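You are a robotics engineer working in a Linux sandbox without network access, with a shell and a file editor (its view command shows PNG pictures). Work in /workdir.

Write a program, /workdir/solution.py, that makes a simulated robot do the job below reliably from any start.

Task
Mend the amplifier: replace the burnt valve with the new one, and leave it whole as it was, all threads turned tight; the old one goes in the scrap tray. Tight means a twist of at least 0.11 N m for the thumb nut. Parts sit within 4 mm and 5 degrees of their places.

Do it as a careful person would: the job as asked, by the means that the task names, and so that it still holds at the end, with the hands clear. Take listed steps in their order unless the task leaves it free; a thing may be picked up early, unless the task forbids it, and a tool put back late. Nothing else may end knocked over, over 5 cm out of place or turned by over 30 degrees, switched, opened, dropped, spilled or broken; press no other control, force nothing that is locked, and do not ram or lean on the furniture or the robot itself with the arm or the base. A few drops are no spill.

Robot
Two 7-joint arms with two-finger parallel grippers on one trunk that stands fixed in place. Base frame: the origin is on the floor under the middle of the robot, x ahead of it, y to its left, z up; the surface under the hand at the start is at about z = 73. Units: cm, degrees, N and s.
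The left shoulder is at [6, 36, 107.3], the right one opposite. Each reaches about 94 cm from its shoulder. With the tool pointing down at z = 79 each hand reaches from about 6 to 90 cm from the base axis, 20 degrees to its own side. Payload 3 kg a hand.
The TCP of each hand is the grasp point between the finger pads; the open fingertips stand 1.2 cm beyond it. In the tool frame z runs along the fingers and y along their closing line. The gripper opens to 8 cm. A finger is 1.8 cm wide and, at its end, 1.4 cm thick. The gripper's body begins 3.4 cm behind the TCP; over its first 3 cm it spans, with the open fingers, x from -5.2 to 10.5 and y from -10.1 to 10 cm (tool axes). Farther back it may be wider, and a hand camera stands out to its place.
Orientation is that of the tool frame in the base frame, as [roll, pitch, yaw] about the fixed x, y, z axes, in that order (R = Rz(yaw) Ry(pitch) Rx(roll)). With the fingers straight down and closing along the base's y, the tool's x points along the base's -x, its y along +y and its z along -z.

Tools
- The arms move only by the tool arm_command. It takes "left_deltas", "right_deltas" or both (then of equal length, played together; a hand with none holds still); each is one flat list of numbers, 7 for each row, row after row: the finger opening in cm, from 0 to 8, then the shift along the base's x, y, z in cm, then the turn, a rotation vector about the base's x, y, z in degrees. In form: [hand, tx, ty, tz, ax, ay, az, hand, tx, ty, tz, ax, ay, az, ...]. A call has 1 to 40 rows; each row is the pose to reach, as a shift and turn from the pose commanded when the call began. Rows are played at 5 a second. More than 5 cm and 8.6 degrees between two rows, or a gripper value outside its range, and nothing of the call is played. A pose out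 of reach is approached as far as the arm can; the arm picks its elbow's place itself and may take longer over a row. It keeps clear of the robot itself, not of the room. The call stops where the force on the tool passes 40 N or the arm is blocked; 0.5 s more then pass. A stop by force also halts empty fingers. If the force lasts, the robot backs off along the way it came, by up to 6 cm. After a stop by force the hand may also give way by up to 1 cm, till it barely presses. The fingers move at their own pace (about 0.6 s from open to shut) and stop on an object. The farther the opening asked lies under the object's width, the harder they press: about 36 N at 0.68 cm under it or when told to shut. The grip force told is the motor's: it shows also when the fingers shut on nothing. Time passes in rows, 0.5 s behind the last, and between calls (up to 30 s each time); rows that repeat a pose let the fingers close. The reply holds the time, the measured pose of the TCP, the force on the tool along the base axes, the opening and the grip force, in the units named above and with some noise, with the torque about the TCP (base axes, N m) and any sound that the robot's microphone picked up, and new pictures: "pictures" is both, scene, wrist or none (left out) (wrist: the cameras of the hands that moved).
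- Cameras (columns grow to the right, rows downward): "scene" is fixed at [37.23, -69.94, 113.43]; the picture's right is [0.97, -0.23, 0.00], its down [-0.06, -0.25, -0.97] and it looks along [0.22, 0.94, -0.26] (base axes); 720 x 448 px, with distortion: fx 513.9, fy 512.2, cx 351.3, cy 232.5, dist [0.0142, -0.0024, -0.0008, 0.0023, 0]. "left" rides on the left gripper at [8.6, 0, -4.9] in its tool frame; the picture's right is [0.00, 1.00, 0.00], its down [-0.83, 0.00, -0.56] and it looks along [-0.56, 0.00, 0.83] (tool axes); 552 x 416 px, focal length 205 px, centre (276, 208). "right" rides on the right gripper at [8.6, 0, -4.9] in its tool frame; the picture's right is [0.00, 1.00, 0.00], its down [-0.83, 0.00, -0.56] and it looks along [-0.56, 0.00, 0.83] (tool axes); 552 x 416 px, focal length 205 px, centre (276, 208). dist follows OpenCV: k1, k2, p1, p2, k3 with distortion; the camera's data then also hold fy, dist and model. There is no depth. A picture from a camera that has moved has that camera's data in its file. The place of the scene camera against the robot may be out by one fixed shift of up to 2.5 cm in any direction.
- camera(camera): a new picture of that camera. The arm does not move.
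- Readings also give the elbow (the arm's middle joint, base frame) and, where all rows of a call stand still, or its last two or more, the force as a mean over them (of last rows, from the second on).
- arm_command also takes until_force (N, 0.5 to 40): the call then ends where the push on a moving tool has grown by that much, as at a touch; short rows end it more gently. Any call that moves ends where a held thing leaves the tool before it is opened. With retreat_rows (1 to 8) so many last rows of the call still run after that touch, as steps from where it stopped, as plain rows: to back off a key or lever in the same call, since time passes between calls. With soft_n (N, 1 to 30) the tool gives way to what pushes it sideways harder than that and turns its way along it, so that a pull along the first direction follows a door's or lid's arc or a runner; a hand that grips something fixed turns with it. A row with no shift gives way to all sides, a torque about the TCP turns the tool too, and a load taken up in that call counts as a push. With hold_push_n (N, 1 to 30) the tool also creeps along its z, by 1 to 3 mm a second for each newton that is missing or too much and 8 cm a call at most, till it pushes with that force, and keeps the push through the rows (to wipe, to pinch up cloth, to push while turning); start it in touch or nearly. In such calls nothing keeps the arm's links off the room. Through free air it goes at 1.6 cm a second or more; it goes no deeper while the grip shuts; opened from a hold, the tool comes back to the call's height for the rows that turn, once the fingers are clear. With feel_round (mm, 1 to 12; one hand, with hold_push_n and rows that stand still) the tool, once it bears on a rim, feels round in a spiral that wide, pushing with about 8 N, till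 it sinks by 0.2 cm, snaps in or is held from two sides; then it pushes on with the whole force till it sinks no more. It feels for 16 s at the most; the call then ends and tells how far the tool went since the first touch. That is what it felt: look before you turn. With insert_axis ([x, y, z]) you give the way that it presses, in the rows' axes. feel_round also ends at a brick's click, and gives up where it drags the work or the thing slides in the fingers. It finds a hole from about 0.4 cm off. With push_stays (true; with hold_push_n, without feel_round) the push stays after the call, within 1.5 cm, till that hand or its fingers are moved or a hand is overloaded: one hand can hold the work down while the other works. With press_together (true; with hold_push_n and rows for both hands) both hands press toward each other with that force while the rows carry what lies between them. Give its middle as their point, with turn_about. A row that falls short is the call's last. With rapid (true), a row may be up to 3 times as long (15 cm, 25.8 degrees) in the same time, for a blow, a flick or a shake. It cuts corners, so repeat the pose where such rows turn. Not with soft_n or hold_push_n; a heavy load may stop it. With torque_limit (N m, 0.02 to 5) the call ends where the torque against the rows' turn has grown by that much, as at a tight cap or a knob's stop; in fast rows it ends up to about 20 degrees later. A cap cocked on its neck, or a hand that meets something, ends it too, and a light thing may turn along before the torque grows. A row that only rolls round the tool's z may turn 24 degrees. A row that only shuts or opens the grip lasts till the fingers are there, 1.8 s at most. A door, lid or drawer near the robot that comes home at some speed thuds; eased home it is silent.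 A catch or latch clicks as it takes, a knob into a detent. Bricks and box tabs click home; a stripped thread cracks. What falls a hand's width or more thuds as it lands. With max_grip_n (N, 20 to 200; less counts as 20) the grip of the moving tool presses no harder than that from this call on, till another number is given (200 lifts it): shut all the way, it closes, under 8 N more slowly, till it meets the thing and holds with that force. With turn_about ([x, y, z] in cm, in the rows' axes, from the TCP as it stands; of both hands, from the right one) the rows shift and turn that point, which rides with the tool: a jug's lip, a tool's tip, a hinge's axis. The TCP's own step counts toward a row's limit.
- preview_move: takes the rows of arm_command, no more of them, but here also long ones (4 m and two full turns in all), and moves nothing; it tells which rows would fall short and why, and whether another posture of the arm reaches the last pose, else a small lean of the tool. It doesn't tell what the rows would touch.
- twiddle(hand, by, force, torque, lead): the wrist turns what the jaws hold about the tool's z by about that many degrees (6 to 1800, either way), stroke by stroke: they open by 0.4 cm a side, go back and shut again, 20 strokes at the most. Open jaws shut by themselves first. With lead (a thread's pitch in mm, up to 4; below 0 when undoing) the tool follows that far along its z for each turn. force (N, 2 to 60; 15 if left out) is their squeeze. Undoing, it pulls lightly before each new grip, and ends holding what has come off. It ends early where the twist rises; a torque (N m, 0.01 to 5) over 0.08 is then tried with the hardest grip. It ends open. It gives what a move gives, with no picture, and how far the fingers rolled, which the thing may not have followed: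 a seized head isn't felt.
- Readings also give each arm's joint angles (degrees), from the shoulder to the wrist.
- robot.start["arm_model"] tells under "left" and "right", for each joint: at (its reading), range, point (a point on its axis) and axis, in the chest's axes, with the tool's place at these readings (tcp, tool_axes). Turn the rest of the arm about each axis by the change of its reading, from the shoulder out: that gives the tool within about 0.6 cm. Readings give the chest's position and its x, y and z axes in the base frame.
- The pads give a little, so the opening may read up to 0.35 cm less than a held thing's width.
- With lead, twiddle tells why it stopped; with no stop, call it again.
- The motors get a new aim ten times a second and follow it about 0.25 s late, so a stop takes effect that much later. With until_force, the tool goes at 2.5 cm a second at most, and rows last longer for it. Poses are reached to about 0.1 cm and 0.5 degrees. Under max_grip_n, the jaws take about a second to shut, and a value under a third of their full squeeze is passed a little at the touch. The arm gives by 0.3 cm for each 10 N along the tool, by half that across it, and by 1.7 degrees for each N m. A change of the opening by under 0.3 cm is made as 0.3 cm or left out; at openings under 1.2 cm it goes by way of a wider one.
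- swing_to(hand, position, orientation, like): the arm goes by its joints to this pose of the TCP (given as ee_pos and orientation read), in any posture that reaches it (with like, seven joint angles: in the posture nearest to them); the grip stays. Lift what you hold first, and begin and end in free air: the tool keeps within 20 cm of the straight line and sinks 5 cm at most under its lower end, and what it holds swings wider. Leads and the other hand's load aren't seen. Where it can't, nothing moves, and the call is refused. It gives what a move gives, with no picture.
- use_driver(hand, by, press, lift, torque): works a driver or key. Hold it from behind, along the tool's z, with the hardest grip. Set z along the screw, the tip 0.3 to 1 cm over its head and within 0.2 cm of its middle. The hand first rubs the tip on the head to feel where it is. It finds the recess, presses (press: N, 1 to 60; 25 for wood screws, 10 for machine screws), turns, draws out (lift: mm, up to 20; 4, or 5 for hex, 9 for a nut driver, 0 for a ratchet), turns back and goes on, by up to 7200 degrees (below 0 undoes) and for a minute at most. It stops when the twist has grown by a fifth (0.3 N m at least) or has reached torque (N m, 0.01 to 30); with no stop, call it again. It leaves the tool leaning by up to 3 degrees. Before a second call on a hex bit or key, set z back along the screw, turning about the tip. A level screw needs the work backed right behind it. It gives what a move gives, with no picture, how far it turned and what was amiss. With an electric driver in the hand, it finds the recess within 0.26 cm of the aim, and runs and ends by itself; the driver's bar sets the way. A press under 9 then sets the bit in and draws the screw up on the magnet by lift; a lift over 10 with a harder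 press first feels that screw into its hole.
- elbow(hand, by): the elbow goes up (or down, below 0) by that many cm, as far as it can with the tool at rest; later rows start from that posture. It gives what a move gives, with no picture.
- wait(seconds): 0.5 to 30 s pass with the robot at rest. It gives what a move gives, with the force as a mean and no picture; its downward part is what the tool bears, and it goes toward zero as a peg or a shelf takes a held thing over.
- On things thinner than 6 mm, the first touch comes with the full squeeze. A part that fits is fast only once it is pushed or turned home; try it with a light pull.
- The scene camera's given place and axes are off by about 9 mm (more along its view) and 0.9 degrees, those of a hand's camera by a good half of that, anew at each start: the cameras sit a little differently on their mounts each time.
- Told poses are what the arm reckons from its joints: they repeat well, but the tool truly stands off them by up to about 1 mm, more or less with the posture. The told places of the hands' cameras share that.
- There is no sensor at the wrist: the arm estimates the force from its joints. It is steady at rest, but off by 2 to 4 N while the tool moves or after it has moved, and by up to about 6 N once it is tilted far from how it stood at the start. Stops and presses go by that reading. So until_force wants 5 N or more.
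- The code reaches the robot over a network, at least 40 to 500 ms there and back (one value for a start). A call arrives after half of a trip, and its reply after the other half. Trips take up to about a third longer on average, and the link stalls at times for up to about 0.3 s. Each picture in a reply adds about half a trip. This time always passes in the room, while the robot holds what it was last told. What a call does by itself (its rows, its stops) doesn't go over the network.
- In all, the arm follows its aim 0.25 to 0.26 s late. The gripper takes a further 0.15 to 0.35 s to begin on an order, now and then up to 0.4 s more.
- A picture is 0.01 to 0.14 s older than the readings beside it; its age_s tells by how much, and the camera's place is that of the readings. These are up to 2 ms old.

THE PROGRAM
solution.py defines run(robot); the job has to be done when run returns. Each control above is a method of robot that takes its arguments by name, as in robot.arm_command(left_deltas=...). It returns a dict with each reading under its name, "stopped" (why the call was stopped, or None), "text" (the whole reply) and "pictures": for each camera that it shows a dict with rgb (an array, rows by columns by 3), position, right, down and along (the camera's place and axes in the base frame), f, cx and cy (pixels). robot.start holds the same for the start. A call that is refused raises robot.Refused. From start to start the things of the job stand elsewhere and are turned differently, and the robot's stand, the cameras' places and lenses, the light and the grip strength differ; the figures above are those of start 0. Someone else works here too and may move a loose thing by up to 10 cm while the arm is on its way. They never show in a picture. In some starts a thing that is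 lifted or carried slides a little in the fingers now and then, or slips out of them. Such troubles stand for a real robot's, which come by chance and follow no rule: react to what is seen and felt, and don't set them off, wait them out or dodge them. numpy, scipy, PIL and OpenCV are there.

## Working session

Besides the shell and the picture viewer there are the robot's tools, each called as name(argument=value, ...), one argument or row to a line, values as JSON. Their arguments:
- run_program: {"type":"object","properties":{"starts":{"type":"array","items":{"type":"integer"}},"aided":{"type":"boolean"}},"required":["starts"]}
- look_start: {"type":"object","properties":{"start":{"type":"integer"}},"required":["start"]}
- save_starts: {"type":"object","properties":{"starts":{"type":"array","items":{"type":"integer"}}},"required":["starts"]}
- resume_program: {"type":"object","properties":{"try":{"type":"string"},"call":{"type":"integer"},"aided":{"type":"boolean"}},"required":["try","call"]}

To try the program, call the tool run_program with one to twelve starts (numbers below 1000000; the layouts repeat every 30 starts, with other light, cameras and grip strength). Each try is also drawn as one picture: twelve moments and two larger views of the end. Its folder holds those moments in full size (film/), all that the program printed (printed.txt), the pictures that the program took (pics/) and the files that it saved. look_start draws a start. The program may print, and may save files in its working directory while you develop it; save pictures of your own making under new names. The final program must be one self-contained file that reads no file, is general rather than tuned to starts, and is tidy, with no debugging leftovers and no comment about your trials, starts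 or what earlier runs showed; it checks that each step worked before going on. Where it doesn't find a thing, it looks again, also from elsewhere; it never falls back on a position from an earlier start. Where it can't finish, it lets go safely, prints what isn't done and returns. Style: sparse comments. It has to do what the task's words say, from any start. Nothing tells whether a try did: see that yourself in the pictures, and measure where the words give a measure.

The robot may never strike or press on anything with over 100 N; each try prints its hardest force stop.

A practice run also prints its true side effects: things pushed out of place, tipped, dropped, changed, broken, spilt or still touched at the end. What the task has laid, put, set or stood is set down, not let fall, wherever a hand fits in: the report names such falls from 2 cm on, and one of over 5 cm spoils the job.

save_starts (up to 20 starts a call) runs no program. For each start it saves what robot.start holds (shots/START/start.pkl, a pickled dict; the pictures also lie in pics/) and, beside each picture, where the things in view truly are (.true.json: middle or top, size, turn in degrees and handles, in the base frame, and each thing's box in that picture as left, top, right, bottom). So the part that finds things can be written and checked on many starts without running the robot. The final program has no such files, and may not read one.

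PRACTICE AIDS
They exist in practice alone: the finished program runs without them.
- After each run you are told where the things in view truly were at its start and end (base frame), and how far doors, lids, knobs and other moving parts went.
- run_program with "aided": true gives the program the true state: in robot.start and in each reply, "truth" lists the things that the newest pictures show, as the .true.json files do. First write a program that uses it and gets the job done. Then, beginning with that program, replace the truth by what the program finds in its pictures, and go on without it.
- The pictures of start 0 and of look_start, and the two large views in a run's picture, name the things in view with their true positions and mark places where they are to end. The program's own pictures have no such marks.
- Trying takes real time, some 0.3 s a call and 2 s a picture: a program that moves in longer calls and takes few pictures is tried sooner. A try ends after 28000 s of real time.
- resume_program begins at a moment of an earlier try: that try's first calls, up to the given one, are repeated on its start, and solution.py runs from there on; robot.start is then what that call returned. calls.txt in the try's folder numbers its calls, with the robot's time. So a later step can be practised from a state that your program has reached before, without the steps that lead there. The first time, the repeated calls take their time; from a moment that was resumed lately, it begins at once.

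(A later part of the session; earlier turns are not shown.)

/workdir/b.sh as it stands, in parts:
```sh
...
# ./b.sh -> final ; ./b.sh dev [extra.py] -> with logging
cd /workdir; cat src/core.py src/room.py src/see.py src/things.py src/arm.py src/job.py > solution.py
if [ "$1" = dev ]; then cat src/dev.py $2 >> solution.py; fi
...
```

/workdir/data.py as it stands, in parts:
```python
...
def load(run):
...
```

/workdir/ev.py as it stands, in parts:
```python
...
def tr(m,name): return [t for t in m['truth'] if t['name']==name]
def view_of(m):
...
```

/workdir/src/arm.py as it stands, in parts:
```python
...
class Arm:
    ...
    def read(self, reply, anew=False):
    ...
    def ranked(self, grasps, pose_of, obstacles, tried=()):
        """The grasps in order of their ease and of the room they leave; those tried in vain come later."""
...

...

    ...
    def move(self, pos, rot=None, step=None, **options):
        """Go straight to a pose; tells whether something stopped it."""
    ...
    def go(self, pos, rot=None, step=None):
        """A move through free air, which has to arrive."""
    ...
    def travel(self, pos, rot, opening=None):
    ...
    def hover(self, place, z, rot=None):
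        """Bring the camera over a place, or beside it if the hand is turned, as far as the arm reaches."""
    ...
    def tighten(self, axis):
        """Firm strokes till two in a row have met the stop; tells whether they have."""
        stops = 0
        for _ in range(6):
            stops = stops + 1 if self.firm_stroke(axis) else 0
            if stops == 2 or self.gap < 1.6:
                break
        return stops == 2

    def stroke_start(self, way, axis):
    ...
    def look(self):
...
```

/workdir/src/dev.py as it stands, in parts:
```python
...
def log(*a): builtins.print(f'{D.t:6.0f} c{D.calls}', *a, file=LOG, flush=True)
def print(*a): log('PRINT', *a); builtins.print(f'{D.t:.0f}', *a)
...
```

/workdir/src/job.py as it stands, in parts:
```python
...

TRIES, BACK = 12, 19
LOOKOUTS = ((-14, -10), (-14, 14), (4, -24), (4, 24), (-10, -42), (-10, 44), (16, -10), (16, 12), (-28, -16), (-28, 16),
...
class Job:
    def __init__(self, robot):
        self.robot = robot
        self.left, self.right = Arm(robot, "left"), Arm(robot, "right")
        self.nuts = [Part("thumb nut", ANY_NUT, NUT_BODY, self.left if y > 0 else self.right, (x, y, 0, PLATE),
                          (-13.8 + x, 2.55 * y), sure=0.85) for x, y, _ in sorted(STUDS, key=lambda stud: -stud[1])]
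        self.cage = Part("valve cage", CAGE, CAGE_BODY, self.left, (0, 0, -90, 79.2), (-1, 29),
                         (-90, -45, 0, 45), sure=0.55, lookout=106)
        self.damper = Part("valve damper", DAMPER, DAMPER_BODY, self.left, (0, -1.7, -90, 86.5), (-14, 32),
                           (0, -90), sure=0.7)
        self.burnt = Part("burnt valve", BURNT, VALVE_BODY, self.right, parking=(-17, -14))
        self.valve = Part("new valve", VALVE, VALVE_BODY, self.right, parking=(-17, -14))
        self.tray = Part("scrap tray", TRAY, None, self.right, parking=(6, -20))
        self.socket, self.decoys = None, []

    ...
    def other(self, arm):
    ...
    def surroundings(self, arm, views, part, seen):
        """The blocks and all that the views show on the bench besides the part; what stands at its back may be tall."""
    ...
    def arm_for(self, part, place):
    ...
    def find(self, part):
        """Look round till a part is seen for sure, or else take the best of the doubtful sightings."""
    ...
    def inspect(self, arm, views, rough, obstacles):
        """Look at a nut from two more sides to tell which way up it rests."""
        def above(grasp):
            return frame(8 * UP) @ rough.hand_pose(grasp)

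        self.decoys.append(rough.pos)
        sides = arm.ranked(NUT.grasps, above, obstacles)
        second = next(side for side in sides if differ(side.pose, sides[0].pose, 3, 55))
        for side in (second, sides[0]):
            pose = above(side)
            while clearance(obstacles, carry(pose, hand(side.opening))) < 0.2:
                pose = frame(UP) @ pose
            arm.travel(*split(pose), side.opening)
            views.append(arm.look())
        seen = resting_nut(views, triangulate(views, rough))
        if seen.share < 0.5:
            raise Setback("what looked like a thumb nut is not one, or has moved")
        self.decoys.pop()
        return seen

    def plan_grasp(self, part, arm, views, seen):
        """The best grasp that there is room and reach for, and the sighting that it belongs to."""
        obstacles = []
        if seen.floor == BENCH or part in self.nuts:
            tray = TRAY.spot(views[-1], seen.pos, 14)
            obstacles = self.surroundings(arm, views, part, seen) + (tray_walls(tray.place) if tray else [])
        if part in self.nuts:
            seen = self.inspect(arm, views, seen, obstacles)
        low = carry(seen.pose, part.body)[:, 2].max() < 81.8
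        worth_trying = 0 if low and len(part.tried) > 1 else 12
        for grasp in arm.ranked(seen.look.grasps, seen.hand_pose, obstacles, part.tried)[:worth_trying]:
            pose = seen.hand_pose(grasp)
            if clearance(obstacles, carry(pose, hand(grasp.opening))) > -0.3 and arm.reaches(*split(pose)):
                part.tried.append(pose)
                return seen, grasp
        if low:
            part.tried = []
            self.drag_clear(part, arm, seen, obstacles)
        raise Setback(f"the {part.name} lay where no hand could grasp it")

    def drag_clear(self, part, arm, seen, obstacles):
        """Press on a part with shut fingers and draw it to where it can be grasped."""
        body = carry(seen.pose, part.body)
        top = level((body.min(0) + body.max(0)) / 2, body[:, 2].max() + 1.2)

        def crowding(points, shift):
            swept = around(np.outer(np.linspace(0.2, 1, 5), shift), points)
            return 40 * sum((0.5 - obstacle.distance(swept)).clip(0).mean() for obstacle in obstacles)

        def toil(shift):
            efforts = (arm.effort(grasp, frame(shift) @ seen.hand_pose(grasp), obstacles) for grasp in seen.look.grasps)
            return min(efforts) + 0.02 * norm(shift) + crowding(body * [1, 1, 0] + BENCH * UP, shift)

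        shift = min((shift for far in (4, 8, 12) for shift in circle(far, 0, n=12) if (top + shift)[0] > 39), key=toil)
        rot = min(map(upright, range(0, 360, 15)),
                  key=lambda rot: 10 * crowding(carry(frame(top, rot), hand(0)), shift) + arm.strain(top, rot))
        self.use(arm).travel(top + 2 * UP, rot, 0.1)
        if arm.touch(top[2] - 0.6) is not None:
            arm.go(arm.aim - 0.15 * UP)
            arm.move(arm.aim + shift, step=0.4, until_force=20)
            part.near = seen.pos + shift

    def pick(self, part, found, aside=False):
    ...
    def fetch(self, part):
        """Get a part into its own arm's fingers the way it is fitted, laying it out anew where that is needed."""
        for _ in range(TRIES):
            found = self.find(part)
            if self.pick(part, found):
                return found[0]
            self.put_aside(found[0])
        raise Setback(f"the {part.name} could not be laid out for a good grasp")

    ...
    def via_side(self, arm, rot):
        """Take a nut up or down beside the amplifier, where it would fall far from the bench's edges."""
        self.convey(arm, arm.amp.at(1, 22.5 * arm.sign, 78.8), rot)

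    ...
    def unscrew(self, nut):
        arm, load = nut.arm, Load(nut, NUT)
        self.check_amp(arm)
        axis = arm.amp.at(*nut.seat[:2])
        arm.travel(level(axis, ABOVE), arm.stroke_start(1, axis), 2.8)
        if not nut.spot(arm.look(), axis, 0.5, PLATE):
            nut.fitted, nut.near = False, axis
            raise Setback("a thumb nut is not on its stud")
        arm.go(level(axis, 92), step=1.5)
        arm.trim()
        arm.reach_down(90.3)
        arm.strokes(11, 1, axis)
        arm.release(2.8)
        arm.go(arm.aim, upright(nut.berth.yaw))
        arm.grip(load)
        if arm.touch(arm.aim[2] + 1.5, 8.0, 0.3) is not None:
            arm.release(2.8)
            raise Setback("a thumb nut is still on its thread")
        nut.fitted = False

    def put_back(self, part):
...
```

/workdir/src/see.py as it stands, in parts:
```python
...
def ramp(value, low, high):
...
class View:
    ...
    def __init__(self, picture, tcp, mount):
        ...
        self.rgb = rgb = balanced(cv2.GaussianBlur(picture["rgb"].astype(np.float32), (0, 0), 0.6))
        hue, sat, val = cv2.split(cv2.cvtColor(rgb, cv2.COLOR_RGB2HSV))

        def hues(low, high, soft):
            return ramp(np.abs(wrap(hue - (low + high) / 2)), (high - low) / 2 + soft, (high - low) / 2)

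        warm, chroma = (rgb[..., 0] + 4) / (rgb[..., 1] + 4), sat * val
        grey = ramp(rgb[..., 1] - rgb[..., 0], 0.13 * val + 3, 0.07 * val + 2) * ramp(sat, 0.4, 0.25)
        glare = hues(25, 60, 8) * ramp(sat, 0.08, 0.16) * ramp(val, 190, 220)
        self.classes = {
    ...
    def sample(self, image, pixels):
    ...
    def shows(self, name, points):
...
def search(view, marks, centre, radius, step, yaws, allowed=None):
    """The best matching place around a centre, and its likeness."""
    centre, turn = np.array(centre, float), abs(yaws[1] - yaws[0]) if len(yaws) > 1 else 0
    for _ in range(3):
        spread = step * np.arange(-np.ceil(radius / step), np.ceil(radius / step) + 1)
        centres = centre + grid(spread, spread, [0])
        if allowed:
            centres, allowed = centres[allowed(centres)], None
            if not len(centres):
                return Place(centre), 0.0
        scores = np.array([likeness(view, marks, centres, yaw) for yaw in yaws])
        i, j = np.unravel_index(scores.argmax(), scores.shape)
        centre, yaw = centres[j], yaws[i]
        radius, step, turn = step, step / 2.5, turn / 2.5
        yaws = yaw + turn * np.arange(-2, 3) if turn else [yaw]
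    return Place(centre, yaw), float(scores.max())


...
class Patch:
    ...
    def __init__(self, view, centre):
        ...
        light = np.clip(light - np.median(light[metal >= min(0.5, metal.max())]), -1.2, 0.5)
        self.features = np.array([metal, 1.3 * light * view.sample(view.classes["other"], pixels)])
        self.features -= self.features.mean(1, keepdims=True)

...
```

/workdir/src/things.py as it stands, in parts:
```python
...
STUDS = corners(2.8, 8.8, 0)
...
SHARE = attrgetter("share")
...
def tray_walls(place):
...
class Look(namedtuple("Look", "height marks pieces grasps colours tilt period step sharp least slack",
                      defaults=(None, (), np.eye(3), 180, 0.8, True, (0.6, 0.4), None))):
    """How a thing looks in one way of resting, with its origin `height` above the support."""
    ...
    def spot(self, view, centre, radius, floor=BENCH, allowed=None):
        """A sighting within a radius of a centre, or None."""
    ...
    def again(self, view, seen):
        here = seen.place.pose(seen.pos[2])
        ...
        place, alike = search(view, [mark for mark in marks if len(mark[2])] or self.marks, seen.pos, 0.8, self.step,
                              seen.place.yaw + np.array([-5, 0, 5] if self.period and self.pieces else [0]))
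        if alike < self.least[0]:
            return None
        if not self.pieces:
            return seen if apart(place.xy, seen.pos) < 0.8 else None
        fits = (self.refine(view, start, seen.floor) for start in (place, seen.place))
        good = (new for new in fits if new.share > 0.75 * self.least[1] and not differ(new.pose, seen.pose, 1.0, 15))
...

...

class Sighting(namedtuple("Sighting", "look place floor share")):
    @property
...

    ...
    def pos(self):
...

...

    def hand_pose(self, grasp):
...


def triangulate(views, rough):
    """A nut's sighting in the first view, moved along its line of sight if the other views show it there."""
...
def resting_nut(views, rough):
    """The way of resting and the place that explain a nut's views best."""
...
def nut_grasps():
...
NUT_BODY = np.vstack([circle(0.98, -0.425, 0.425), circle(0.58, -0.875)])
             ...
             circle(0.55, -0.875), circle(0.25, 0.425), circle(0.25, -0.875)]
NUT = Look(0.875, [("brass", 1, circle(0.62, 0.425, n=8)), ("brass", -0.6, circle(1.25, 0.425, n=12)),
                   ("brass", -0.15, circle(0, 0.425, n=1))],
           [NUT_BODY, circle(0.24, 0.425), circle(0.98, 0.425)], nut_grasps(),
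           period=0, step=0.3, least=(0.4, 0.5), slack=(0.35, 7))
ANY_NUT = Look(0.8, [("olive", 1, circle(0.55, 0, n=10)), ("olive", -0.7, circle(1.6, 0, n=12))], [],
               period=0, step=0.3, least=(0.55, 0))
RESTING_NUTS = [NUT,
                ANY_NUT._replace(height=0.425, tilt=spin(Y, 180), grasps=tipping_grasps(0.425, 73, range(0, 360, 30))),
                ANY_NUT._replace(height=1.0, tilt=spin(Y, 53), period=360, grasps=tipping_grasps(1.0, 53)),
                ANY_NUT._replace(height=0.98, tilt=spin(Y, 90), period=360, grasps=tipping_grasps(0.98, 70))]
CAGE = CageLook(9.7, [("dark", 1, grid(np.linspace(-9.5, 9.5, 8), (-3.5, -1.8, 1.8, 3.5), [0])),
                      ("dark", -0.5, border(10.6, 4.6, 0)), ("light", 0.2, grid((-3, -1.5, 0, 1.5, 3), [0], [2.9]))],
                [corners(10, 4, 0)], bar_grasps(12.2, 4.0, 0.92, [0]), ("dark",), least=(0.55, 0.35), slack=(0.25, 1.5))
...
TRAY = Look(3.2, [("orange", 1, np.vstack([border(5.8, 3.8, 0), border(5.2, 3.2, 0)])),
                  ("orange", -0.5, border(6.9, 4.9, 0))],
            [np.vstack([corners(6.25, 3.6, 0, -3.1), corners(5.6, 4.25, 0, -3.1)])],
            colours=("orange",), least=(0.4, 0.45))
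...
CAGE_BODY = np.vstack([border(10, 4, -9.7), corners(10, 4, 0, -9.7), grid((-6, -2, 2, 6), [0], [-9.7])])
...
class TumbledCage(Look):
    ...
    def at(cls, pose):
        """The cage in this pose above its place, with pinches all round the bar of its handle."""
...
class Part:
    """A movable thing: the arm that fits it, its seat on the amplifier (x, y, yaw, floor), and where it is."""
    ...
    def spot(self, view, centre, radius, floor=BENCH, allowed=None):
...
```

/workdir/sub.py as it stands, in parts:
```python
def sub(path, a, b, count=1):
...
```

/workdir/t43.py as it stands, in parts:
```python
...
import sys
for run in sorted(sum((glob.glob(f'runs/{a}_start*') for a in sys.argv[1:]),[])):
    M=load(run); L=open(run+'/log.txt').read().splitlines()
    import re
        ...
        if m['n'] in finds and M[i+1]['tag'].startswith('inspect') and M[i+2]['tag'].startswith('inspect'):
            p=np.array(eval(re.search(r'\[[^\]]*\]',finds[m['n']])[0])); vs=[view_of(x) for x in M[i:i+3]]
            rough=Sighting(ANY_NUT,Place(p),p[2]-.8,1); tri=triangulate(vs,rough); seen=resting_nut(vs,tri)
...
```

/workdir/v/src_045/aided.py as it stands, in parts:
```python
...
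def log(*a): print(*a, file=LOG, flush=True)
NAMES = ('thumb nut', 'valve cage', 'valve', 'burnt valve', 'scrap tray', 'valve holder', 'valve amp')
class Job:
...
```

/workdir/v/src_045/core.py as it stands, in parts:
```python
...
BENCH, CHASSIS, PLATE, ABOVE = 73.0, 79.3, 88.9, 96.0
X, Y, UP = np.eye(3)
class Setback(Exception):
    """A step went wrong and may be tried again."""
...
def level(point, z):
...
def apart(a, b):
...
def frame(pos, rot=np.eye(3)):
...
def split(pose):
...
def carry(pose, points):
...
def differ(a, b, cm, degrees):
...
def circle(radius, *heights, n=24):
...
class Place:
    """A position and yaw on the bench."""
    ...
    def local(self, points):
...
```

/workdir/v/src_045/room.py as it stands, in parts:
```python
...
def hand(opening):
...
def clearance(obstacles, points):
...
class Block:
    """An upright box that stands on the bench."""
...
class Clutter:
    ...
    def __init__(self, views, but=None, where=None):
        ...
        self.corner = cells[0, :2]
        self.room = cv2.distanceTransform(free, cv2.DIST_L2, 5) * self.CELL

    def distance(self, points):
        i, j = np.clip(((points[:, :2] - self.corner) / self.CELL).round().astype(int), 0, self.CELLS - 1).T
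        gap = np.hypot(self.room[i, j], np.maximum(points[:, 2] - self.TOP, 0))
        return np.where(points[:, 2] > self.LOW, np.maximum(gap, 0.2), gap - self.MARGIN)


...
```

```bash
cd /workdir && python3 - <<'E'
from sub import sub
sub('job.py','TRIES, BACK = 12, 19','TRIES, BACK = 20, 15.5')
sub('job.py','''        for _ in range(TRIES):
            found = self.find(part)''','''        for _ in range(6):
            found = self.find(part)''')
sub('job.py','arm.amp.at(1, 22.5 * arm.sign, 78.8)','arm.amp.at(2.6, 22.5 * arm.sign, 78.8)')
sub('see.py','''        glare = hues(25, 60, 8) * ramp(sat, 0.08, 0.16) * ramp(val, 190, 220)''',
'''        glare = hues(25, 60, 8) * ramp(sat, 0.08, 0.16) * ramp(np.maximum(val, picture["rgb"].max(2)), 190, 220)''')
sub('see.py','''        self.features = np.array([metal, 1.3 * light * view.sample(view.classes["other"], pixels)])''',
'''        body = cv2.morphologyEx(metal.reshape(self.SIZE, -1), cv2.MORPH_CLOSE, np.ones((13, 13))).ravel()
        self.features = np.array([metal, 1.3 * light * np.minimum(body, view.sample(view.classes["other"], pixels))])''')
sub('room.py','''        self.room = cv2.distanceTransform(free, cv2.DIST_L2, 5) * self.CELL''',
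'''        outside, inside = (cv2.distanceTransform(mask, cv2.DIST_L2, 5) for mask in (free, 1 - free))
        self.room = (outside - 0.5 * inside) * self.CELL''')
sub('room.py','''        gap = np.hypot(self.room[i, j], np.maximum(points[:, 2] - self.TOP, 0))
        return np.where(points[:, 2] > self.LOW, np.maximum(gap, 0.2), gap - self.MARGIN)''',
'''        gap = np.hypot(self.room[i, j].clip(0), (points[:, 2] - self.TOP).clip(0))
        return np.where(points[:, 2] > self.LOW, gap.clip(0.2), self.room[i, j] - self.MARGIN)''')
sub('job.py','''        for _ in range(3):
            arm = self.arm_for(part, place)
            arm.hover(place, part.lookout)
            view = arm.look()
            seen = self.spot(arm, view, part, place, 2.5)
            if not seen or seen.share < part.sure:
                seen = max(filter(None, (seen, self.spot(arm, view, part, place, 24))), key=SHARE, default=None)
            if not seen:
                break
            if apart(seen.pos, place) < 6:
                return arm, [view], seen
            place = seen.pos
        return None
''','''        earlier = far = None
        for _ in range(3):
            arm = self.arm_for(part, place)
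            arm.hover(place, max(part.lookout, 102 if arm.amp.local(place)[0] > 11 else 0))
            view = arm.look()
            seen = self.spot(arm, view, part, place, 2.5)
            if not seen or seen.share < part.sure:
                if part in self.nuts and far and far.share >= part.sure:  # glare can hide a nut from above
                    return arm, [earlier, view], far
                seen = max(filter(None, (seen, self.spot(arm, view, part, place, 24))), key=SHARE, default=None)
            if not seen:
                break
            if apart(seen.pos, place) < 6:
                return arm, [view], seen
            earlier, far, place = view, seen, seen.pos
        return None
''')
sub('job.py','''        """Look at a nut from two more sides to tell which way up it rests."""
        def above(grasp):
            return frame(8 * UP) @ rough.hand_pose(grasp)

        self.decoys.append(rough.pos)
        sides = arm.ranked(NUT.grasps, above, obstacles)
        second = next(side for side in sides if differ(side.pose, sides[0].pose, 3, 55))
        for side in (second, sides[0]):
            pose = above(side)
            while clearance(obstacles, carry(pose, hand(side.opening))) < 0.2:
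                pose = frame(UP) @ pose
            arm.travel(*split(pose), side.opening)
            views.append(arm.look())
        seen = resting_nut(views, triangulate(views, rough))
        if seen.share < 0.5:
            raise Setback("what looked like a thumb nut is not one, or has moved")
        self.decoys.pop()
        return seen
''','''        """Look at a nut from more sides to make sure of it and to tell which way up it rests."""
        def above(grasp):
            return frame(8 * UP) @ rough.hand_pose(grasp)

        self.decoys.append(rough.pos)
        sides = arm.ranked(NUT.grasps, above, obstacles)
        for looks in range(1, 5):
            side, pose = sides[0], above(sides[0])
            sides = [other for other in sides if differ(other.pose, side.pose, 3, 55)]
            while clearance(obstacles, carry(pose, hand(side.opening))) < 0.2:
                pose = frame(UP) @ pose
            arm.travel(*split(pose), side.opening)
            views.append(arm.look())
            seen = triangulate(views, rough)
            clear = [view for view in views if search(view, ANY_NUT.marks, seen.pos, 0.3, 0.3, [0])[1] > 0.75]
            if looks > 1 and len(clear) > 1:
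                self.decoys.pop()
                return resting_nut(clear, seen)
        raise Setback("what looked like a thumb nut is not one, or has moved")
''')
sub('job.py','''            tray = TRAY.spot(views[-1], seen.pos, 14)
            obstacles = self.surroundings(arm, views, part, seen) + (tray_walls(tray.place) if tray else [])
        if part in self.nuts:
            seen = self.inspect(arm, views, seen, obstacles)
''','''            tray = TRAY.spot(views[-1], seen.pos, 14)
            obstacles = tray_walls(tray.place) if tray else []
            if part in self.nuts:
                seen = self.inspect(arm, views, seen, obstacles + self.surroundings(arm, views, part, seen))
            obstacles += self.surroundings(arm, views, part, seen)
''')
sub('job.py','''            arm.move(arm.aim + shift, step=0.4, until_force=20)
''','''            arm.move(arm.aim + shift, step=0.4, until_force=20)
            arm.go(arm.aim + 2 * UP)
''')
sub('job.py','''        arm.travel(level(axis, ABOVE), arm.stroke_start(1, axis), 2.8)
        if not nut.spot(arm.look(), axis, 0.5, PLATE):
            nut.fitted, nut.near = False, axis
            raise Setback("a thumb nut is not on its stud")
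        arm.go(level(axis, 92), step=1.5)
''','''        arm.travel(level(axis, 92), arm.stroke_start(1, axis), 2.8)
        nut.fitted, nut.near = False, level(axis, PLATE + 1)
''')
sub('job.py','''            raise Setback("a thumb nut is still on its thread")
        nut.fitted = False
''','''            raise Setback("a thumb nut is still on its thread")
''')
sub('things.py','''class Sighting(namedtuple''','''class NutLook(Look):
    def again(self, view, seen):
        """A nut that glare, shade or a neighbour hides is taken to be there, unless bare bench shows in its place."""
        bare = view.shows("bench", carry(seen.pose, 0.6 * NUT_BODY)).mean() > 0.5
        return None if bare else super().again(view, seen) or seen


class Sighting(namedtuple''')
sub('things.py','''NUT = Look(0.875, [("brass", 1, circle(0.62, 0.425, n=8)), ("brass", -0.6, circle(1.25, 0.425, n=12)),
                   ("brass", -0.15, circle(0, 0.425, n=1))],
           [NUT_BODY, circle(0.24, 0.425), circle(0.98, 0.425)], nut_grasps(),
           period=0, step=0.3, least=(0.4, 0.5), slack=(0.35, 7))
ANY_NUT = Look(0.8, [("olive", 1, circle(0.55, 0, n=10)), ("olive", -0.7, circle(1.6, 0, n=12))], [],
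               period=0, step=0.3, least=(0.55, 0))''','''NUT = NutLook(0.875, [("brass", 1, circle(0.62, 0.425, n=8)), ("brass", -0.6, circle(1.25, 0.425, n=12)),
                      ("brass", -0.15, circle(0, 0.425, n=1))],
              [NUT_BODY, circle(0.24, 0.425), circle(0.98, 0.425)], nut_grasps(),
              period=0, step=0.3, least=(0.4, 0.5), slack=(0.35, 7))
ANY_NUT = NutLook(0.8, [("olive", 1, circle(0.55, 0, n=10)), ("olive", -0.7, circle(1.6, 0, n=12))], [],
                  period=0, step=0.3, least=(0.55, 0))''')
sub('things.py','''        if not self.pieces:
            return seen if apart(place.xy, seen.pos) < 0.8 else None
        fits =''','''        fits =''')
sub('things.py','''seen.place.yaw + np.array([-5, 0, 5] if self.period and self.pieces else [0]))''','''seen.place.yaw + np.array([-5, 0, 5] if self.period else [0]))''')
sub('things.py','''        return None if bare else super().again(view, seen) or seen''','''        return None if bare else self.pieces and super().again(view, seen) or seen''')
E
cat > t44.py <<'E'
# nook grasps: best grasp's clearance to the true holder
from ev import *
import sys,re
class R: start=None
for run in sorted(sum((glob.glob(f'runs/{a}_start*') for a in sys.argv[1:]),[])):
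    M=load(run); L=open(run+'/log.txt').read().splitlines()
    finds={int(re.search(r'#(\d+)',l)[1]):l for l in L if ' find ' in l and 'ANY_NUT' in l}
    hold=[t for m in M for t in tr(m,'valve holder')][0]; HB=Block(Place(hold['centre'],hold['yaw']),(-3,3),(-3,3),74.8)
    for i,m in enumerate(M[:-2]):
        if m['n'] in finds and M[i+1]['tag'].startswith('inspect') and M[i+2]['tag'].startswith('inspect'):
            p=np.array(eval(re.search(r'\[[^\]]*\]',finds[m['n']])[0]))
            T=[t for x in M[i:i+3] for t in tr(x,'thumb nut')]; t=min(T,key=lambda t:norm(t['centre']-p)) if T else None
            if not(t and apart(t['centre'],p)<1): continue
            vs=[view_of(x) for x in M[i:i+3]]
            rough=Sighting(ANY_NUT,Place(p),p[2]-.8,1); tri=triangulate(vs,rough)
            clear=[v for v in vs if search(v,ANY_NUT.marks,tri.pos,.3,.3,[0])[1]>.75]; seen=resting_nut(clear,tri)
            J=Job.__new__(Job); A=Arm.__new__(Arm); A.sign=1 if m['side']=='left' else -1; A.shoulder=np.array([6,36*A.sign]); A.amp=Place(m['amp'],m['amp'][2])
            J.nuts=[Part('n',ANY_NUT,NUT_BODY,A,(x,y,0,PLATE)) for x,y,_ in STUDS]; J.cage=Part('c',CAGE,CAGE_BODY,A,(0,0,-90,79.2))
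            tray=TRAY.spot(vs[0],seen.pos,14); obs=(tray_walls(tray.place) if tray else [])+J.surroundings(A,vs,J.nuts[0],seen)
            gs=A.ranked(seen.look.grasps,seen.hand_pose,obs)[:3]
            print(run[9:],m['n'],np.round(A.amp.local(seen.pos)[:2],1),len(clear),'cls',[l is seen.look for l in RESTING_NUTS].index(True),t['tilt'],'%.2f'%seen.share,'err',np.round(seen.pos[:2]-t['centre'][:2],2),[(round(g.cost,1),round(float(clearance(obs,carry(seen.hand_pose(g),hand(3)))),2),round(float(clearance([HB],carry(seen.hand_pose(g),hand(3)))),2)) for g in gs[:2]],flush=True)
E
python3 t44.py 050; grep -h set_on_stud runs/050_start*/log.txt
```

```text
start101 20 [  0.8 -23.7] 3 cls 0 0 0.69 err [ 0.04 -0.02] [(0.0, 0.3, 0.44), (0.0, 0.3, 0.44)]
start101 26 [  2.1 -15.4] 3 cls 0 0 0.74 err [ 0.07 -0.04] [(0.0, -0.38, 2.26), (0.8, -0.1, 0.89)]
start101 33 [  2.1 -15.3] 3 cls 0 0 0.73 err [ 0.04 -0.02] [(0.0, -0.38, 2.28), (0.8, -0.0, 0.85)]
start101 39 [  2.1 -15.3] 3 cls 0 0 0.71 err [ 0.05 -0.01] [(0.0, -0.38, 2.29), (0.8, -0.03, 0.86)]
start101 43 [  2.2 -27.2] 3 cls 0 0 0.78 err [ 0.03 -0.01] [(0.0, 1.05, 0.92), (0.0, 1.52, 1.63)]
start101 49 [  1.9 -16.6] 3 cls 0 0 0.78 err [ 0.05 -0.05] [(0.8, 0.15, 0.84), (0.0, -0.38, 1.05)]
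start101 56 [  1.9 -16.6] 3 cls 0 0 0.79 err [ 0.05 -0.05] [(0.8, 0.2, 0.84), (0.0, -0.38, 1.05)]
start101 62 [ -9.4 -28.5] 3 cls 0 0 0.80 err [ 0.03 -0.02] [(0.0, 1.52, 3.58), (0.0, 1.52, 3.58)]
start101 73 [-5.5 22.5] 3 cls 0 0 0.77 err [0.14 0.04] [(0.0, 2.53, 32.05), (0.0, 4.36, 34.01)]
start101 79 [ 0.1 18.9] 3 cls 0 0 0.82 err [ 0.04 -0.08] [(0.0, 0.77, 32.04), (0.0, 1.11, 32.48)]
start101 85 [ 0.7 22.3] 3 cls 0 0 0.78 err [ 0.05 -0.04] [(0.0, 1.88, 33.11), (0.0, 4.11, 35.31)]
start47 23 [  1.  -22.7] 3 cls 0 0 0.54 err [0.   0.04] [(0.0, -0.09, 0.4), (0.0, -0.09, 0.4)]
start47 29 [  1.  -22.7] 3 cls 0 0 0.66 err [0.02 0.02] [(0.0, -0.07, 0.42), (0.0, -0.07, 0.42)]
start47 35 [  1.  -22.7] 3 cls 0 0 0.74 err [0.05 0.05] [(0.0, -0.1, 0.45), (0.0, -0.1, 0.45)]
start47 39 [  2.6 -25.5] 3 cls 0 0 0.75 err [0.1  0.08] [(0.0, 1.14, 1.28), (0.0, 1.52, 2.0)]
start47 45 [  0.9 -22.6] 3 cls 0 0 0.71 err [0.01 0.01] [(0.0, -0.16, 0.31), (0.0, -0.16, 0.31)]
start47 51 [  0.9 -22.6] 3 cls 0 0 0.74 err [0.06 0.01] [(0.0, -0.16, 0.36), (0.0, -0.16, 0.36)]
start47 57 [  0.9 -22.6] 3 cls 0 0 0.74 err [0.06 0.02] [(0.0, -0.17, 0.36), (0.0, -0.17, 0.36)]
start47 61 [  2.9 -25.9] 3 cls 0 0 0.76 err [ 0.09 -0.04] [(0.0, 0.81, 1.57), (0.0, 1.52, 2.29)]
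start47 80 [  3.  -42.6] 3 cls 1 173 0.73 err [0.09 0.11] [(0.7, 0.21, 8.42), (0.7, 0.15, 8.3)]
start47 87 [  3.  -42.6] 3 cls 1 173 0.74 err [0.1  0.13] [(0.7, 0.15, 8.4), (0.7, 0.15, 8.4)]
start47 94 [  3.  -42.7] 3 cls 1 173 0.71 err [0.07 0.1 ] [(0.7, 0.21, 8.43), (0.7, 0.15, 8.31)]
start47 102 [-2.5 22.6] 3 cls 0 0 0.81 err [0.03 0.11] [(0.0, 3.05, 33.74), (0.0, 3.66, 35.91)]
start47 108 [ 1.3 22.4] 3 cls 0 0 0.82 err [0.07 0.13] [(0.0, 2.03, 33.38), (0.0, 3.39, 35.56)]
start47 114 [-3.8  5.9] 3 cls 1 180 0.57 err [0.04 0.1 ] [(0.0, 0.12, 26.39), (0.0, 0.12, 27.43)]
start47 120 [-3.8  5.9] 3 cls 1 180 0.55 err [0.05 0.1 ] [(0.0, 0.12, 26.39), (0.0, 0.12, 27.43)]
start47 127 [-3.8  5.9] 3 cls 1 180 0.57 err [0.  0.1] [(0.0, 0.12, 26.39), (0.0, 0.12, 27.43)]
start47 137 [-14.8  23.5] 3 cls 0 0 0.83 err [-0.02  0.1 ] [(0.0, 5.16, 33.68), (0.0, 3.51, 32.63)]
start83 21 [  0.9 -22.6] 3 cls 0 0 0.47 err [ 0.04 -0.05] [(0.0, -0.19, 0.24), (0.0, -0.19, 0.24)]
start83 58 [  0.8 -22.6] 3 cls 0 0 0.49 err [ 0.01 -0.03] [(0.0, -0.21, 0.21), (0.0, -0.21, 0.21)]
start83 66 [  0.8 -22.6] 3 cls 0 0 0.47 err [ 0.01 -0.01] [(0.0, -0.23, 0.21), (0.0, -0.23, 0.21)]
start83 72 [  0.8 -22.6] 3 cls 0 0 0.46 err [-0.   -0.02] [(0.0, -0.22, 0.2), (0.0, -0.22, 0.2)]
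start83 164 [  0.8 -22.6] 3 cls 0 0 0.41 err [ 0.01 -0.02] [(0.0, -0.22, 0.21), (0.0, -0.22, 0.21)]
start83 198 [  0.9 -22.6] 3 cls 0 0 0.49 err [ 0.04 -0.01] [(0.0, -0.23, 0.24), (0.0, -0.23, 0.24)]
start90 20 [  0.8 -21.6] 3 cls 2 53 0.50 err [-0.1   0.16] [(0.8, -0.62, -0.17), (0.7, -0.83, -1.34)]
start90 27 [  0.8 -21.6] 3 cls 2 53 0.55 err [-0.1   0.16] [(0.8, -0.62, -0.17), (0.7, -0.82, -1.34)]
start90 34 [  0.8 -21.6] 3 cls 2 53 0.52 err [-0.1   0.22] [(0.7, -0.83, -1.54), (0.7, -0.83, -1.54)]
start90 40 [  0.8 -22.5] 3 cls 0 0 0.48 err [0.02 0.07] [(0.0, -0.28, 0.22), (0.0, -0.28, 0.22)]
start90 48 [  0.8 -22.5] 3 cls 0 0 0.49 err [0.02 0.08] [(0.0, -0.29, 0.22), (0.0, -0.29, 0.22)]
start90 56 [  0.8 -22.5] 3 cls 0 0 0.52 err [0.01 0.1 ] [(0.0, -0.31, 0.21), (0.0, -0.31, 0.21)]
start90 60 [  2.8 -25.9] 3 cls 0 0 0.75 err [0.07 0.06] [(0.0, 0.99, 1.45), (0.0, 1.52, 2.17)]
start90 66 [  2.4 -13.5] 3 cls 0 0 0.63 err [0.07 0.08] [(0.8, -0.44, 1.07), (0.0, -1.68, 3.02)]
start90 97 [  2.4 -13.5] 3 cls 0 0 0.49 err [0.04 0.11] [(0.8, -0.47, 1.04), (0.0, -1.71, 3.02)]
start90 163 [-1. 16.] 3 cls 0 0 0.82 err [-0.05  0.07] [(0.8, 1.67, 32.3), (0.9, 2.04, 32.42)]
start90 169 [-15.1  22.5] 3 cls 0 0 0.82 err [0.01 0.03] [(0.0, 5.46, 32.71), (0.0, 4.54, 34.59)]
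start90 175 [-1.5 21.9] 3 cls 3 90 0.72 err [ 0.23 -0.04] [(0.7, 3.36, 34.55), (0.7, 3.84, 35.2)]
start90 181 [-16.3  22.6] 3 cls 3 90 0.75 err [0.05 0.24] [(0.0, 3.15, 39.13), (0.0, 4.98, 37.38)]
start90 187 [-16.4  22.7] 3 cls 0 0 0.76 err [-0.05  0.04] [(0.0, 5.49, 33.36), (0.0, 4.64, 35.3)]
start90 193 [ 1.1 22.3] 3 cls 0 0 0.77 err [ 0.03 -0.01] [(0.0, 2.0, 33.24), (0.0, 4.19, 35.43)]
   500 c280   #67 set_on_stud [0.06, 0.03] 0.1 alike 0.85
   841 c436   #90 set_on_stud [0.12, -0.12] 0.0 alike 0.82
  1055 c604   #142 set_on_stud [0.16, -0.02] 0.1 alike 0.75
  1160 c682   #198 set_on_stud [0.1, -0.02] 0.2 alike 0.7
```

```bash
cd /workdir && ls && cat b.sh && wc -l src/*.py
```

```text
__pycache__
b.sh
base.py
crop.py
data.py
e.py
e1.py
e10.py
e11.py
e12.py
e13.py
e14.py
e15.py
e16.py
e17.py
e2.py
e3.py
e4.py
e5.py
e6.py
e7.py
e8.py
e9.py
e9h.py
ev.py
inj.py
lg.py
mk.sh
mont.py
p1.py
p2.py
p3.py
p4.py
pics
rs.py
runs
shots
solution.py
src
start0
sub.py
t1.py
t10.py
t11.py
t12.py
t13.py
t14.py
t15.py
t16.py
t17.py
t18.py
t19.py
t2.py
t20.py
t21.py
t22.py
t23.py
t24.py
t25.py
t26.py
t27.py
t28.py
t29.py
t3.py
t30.py
t31.py
t32.py
t33.py
t34.py
t35.py
t36.py
t37.py
t38.py
t39.py
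t4.py
t40.py
t41.py
t42.py
t43.py
t44.py
t5.py
t6.py
t7.py
t8.py
t9.py
tbl.py
tbl2.py
v
x1.py
#!/bin/sh
# ./b.sh -> final ; ./b.sh dev [extra.py] -> with logging
cd /workdir; cat src/core.py src/room.py src/see.py src/things.py src/arm.py src/job.py > solution.py
if [ "$1" = dev ]; then cat src/dev.py $2 >> solution.py; fi
python3 -m py_compile solution.py && wc -l solution.py
   205 src/aided.py
   221 src/arm.py
   118 src/core.py
   129 src/dev.py
   700 src/job.py
    59 src/room.py
   206 src/see.py
   371 src/things.py
  2009 total
```

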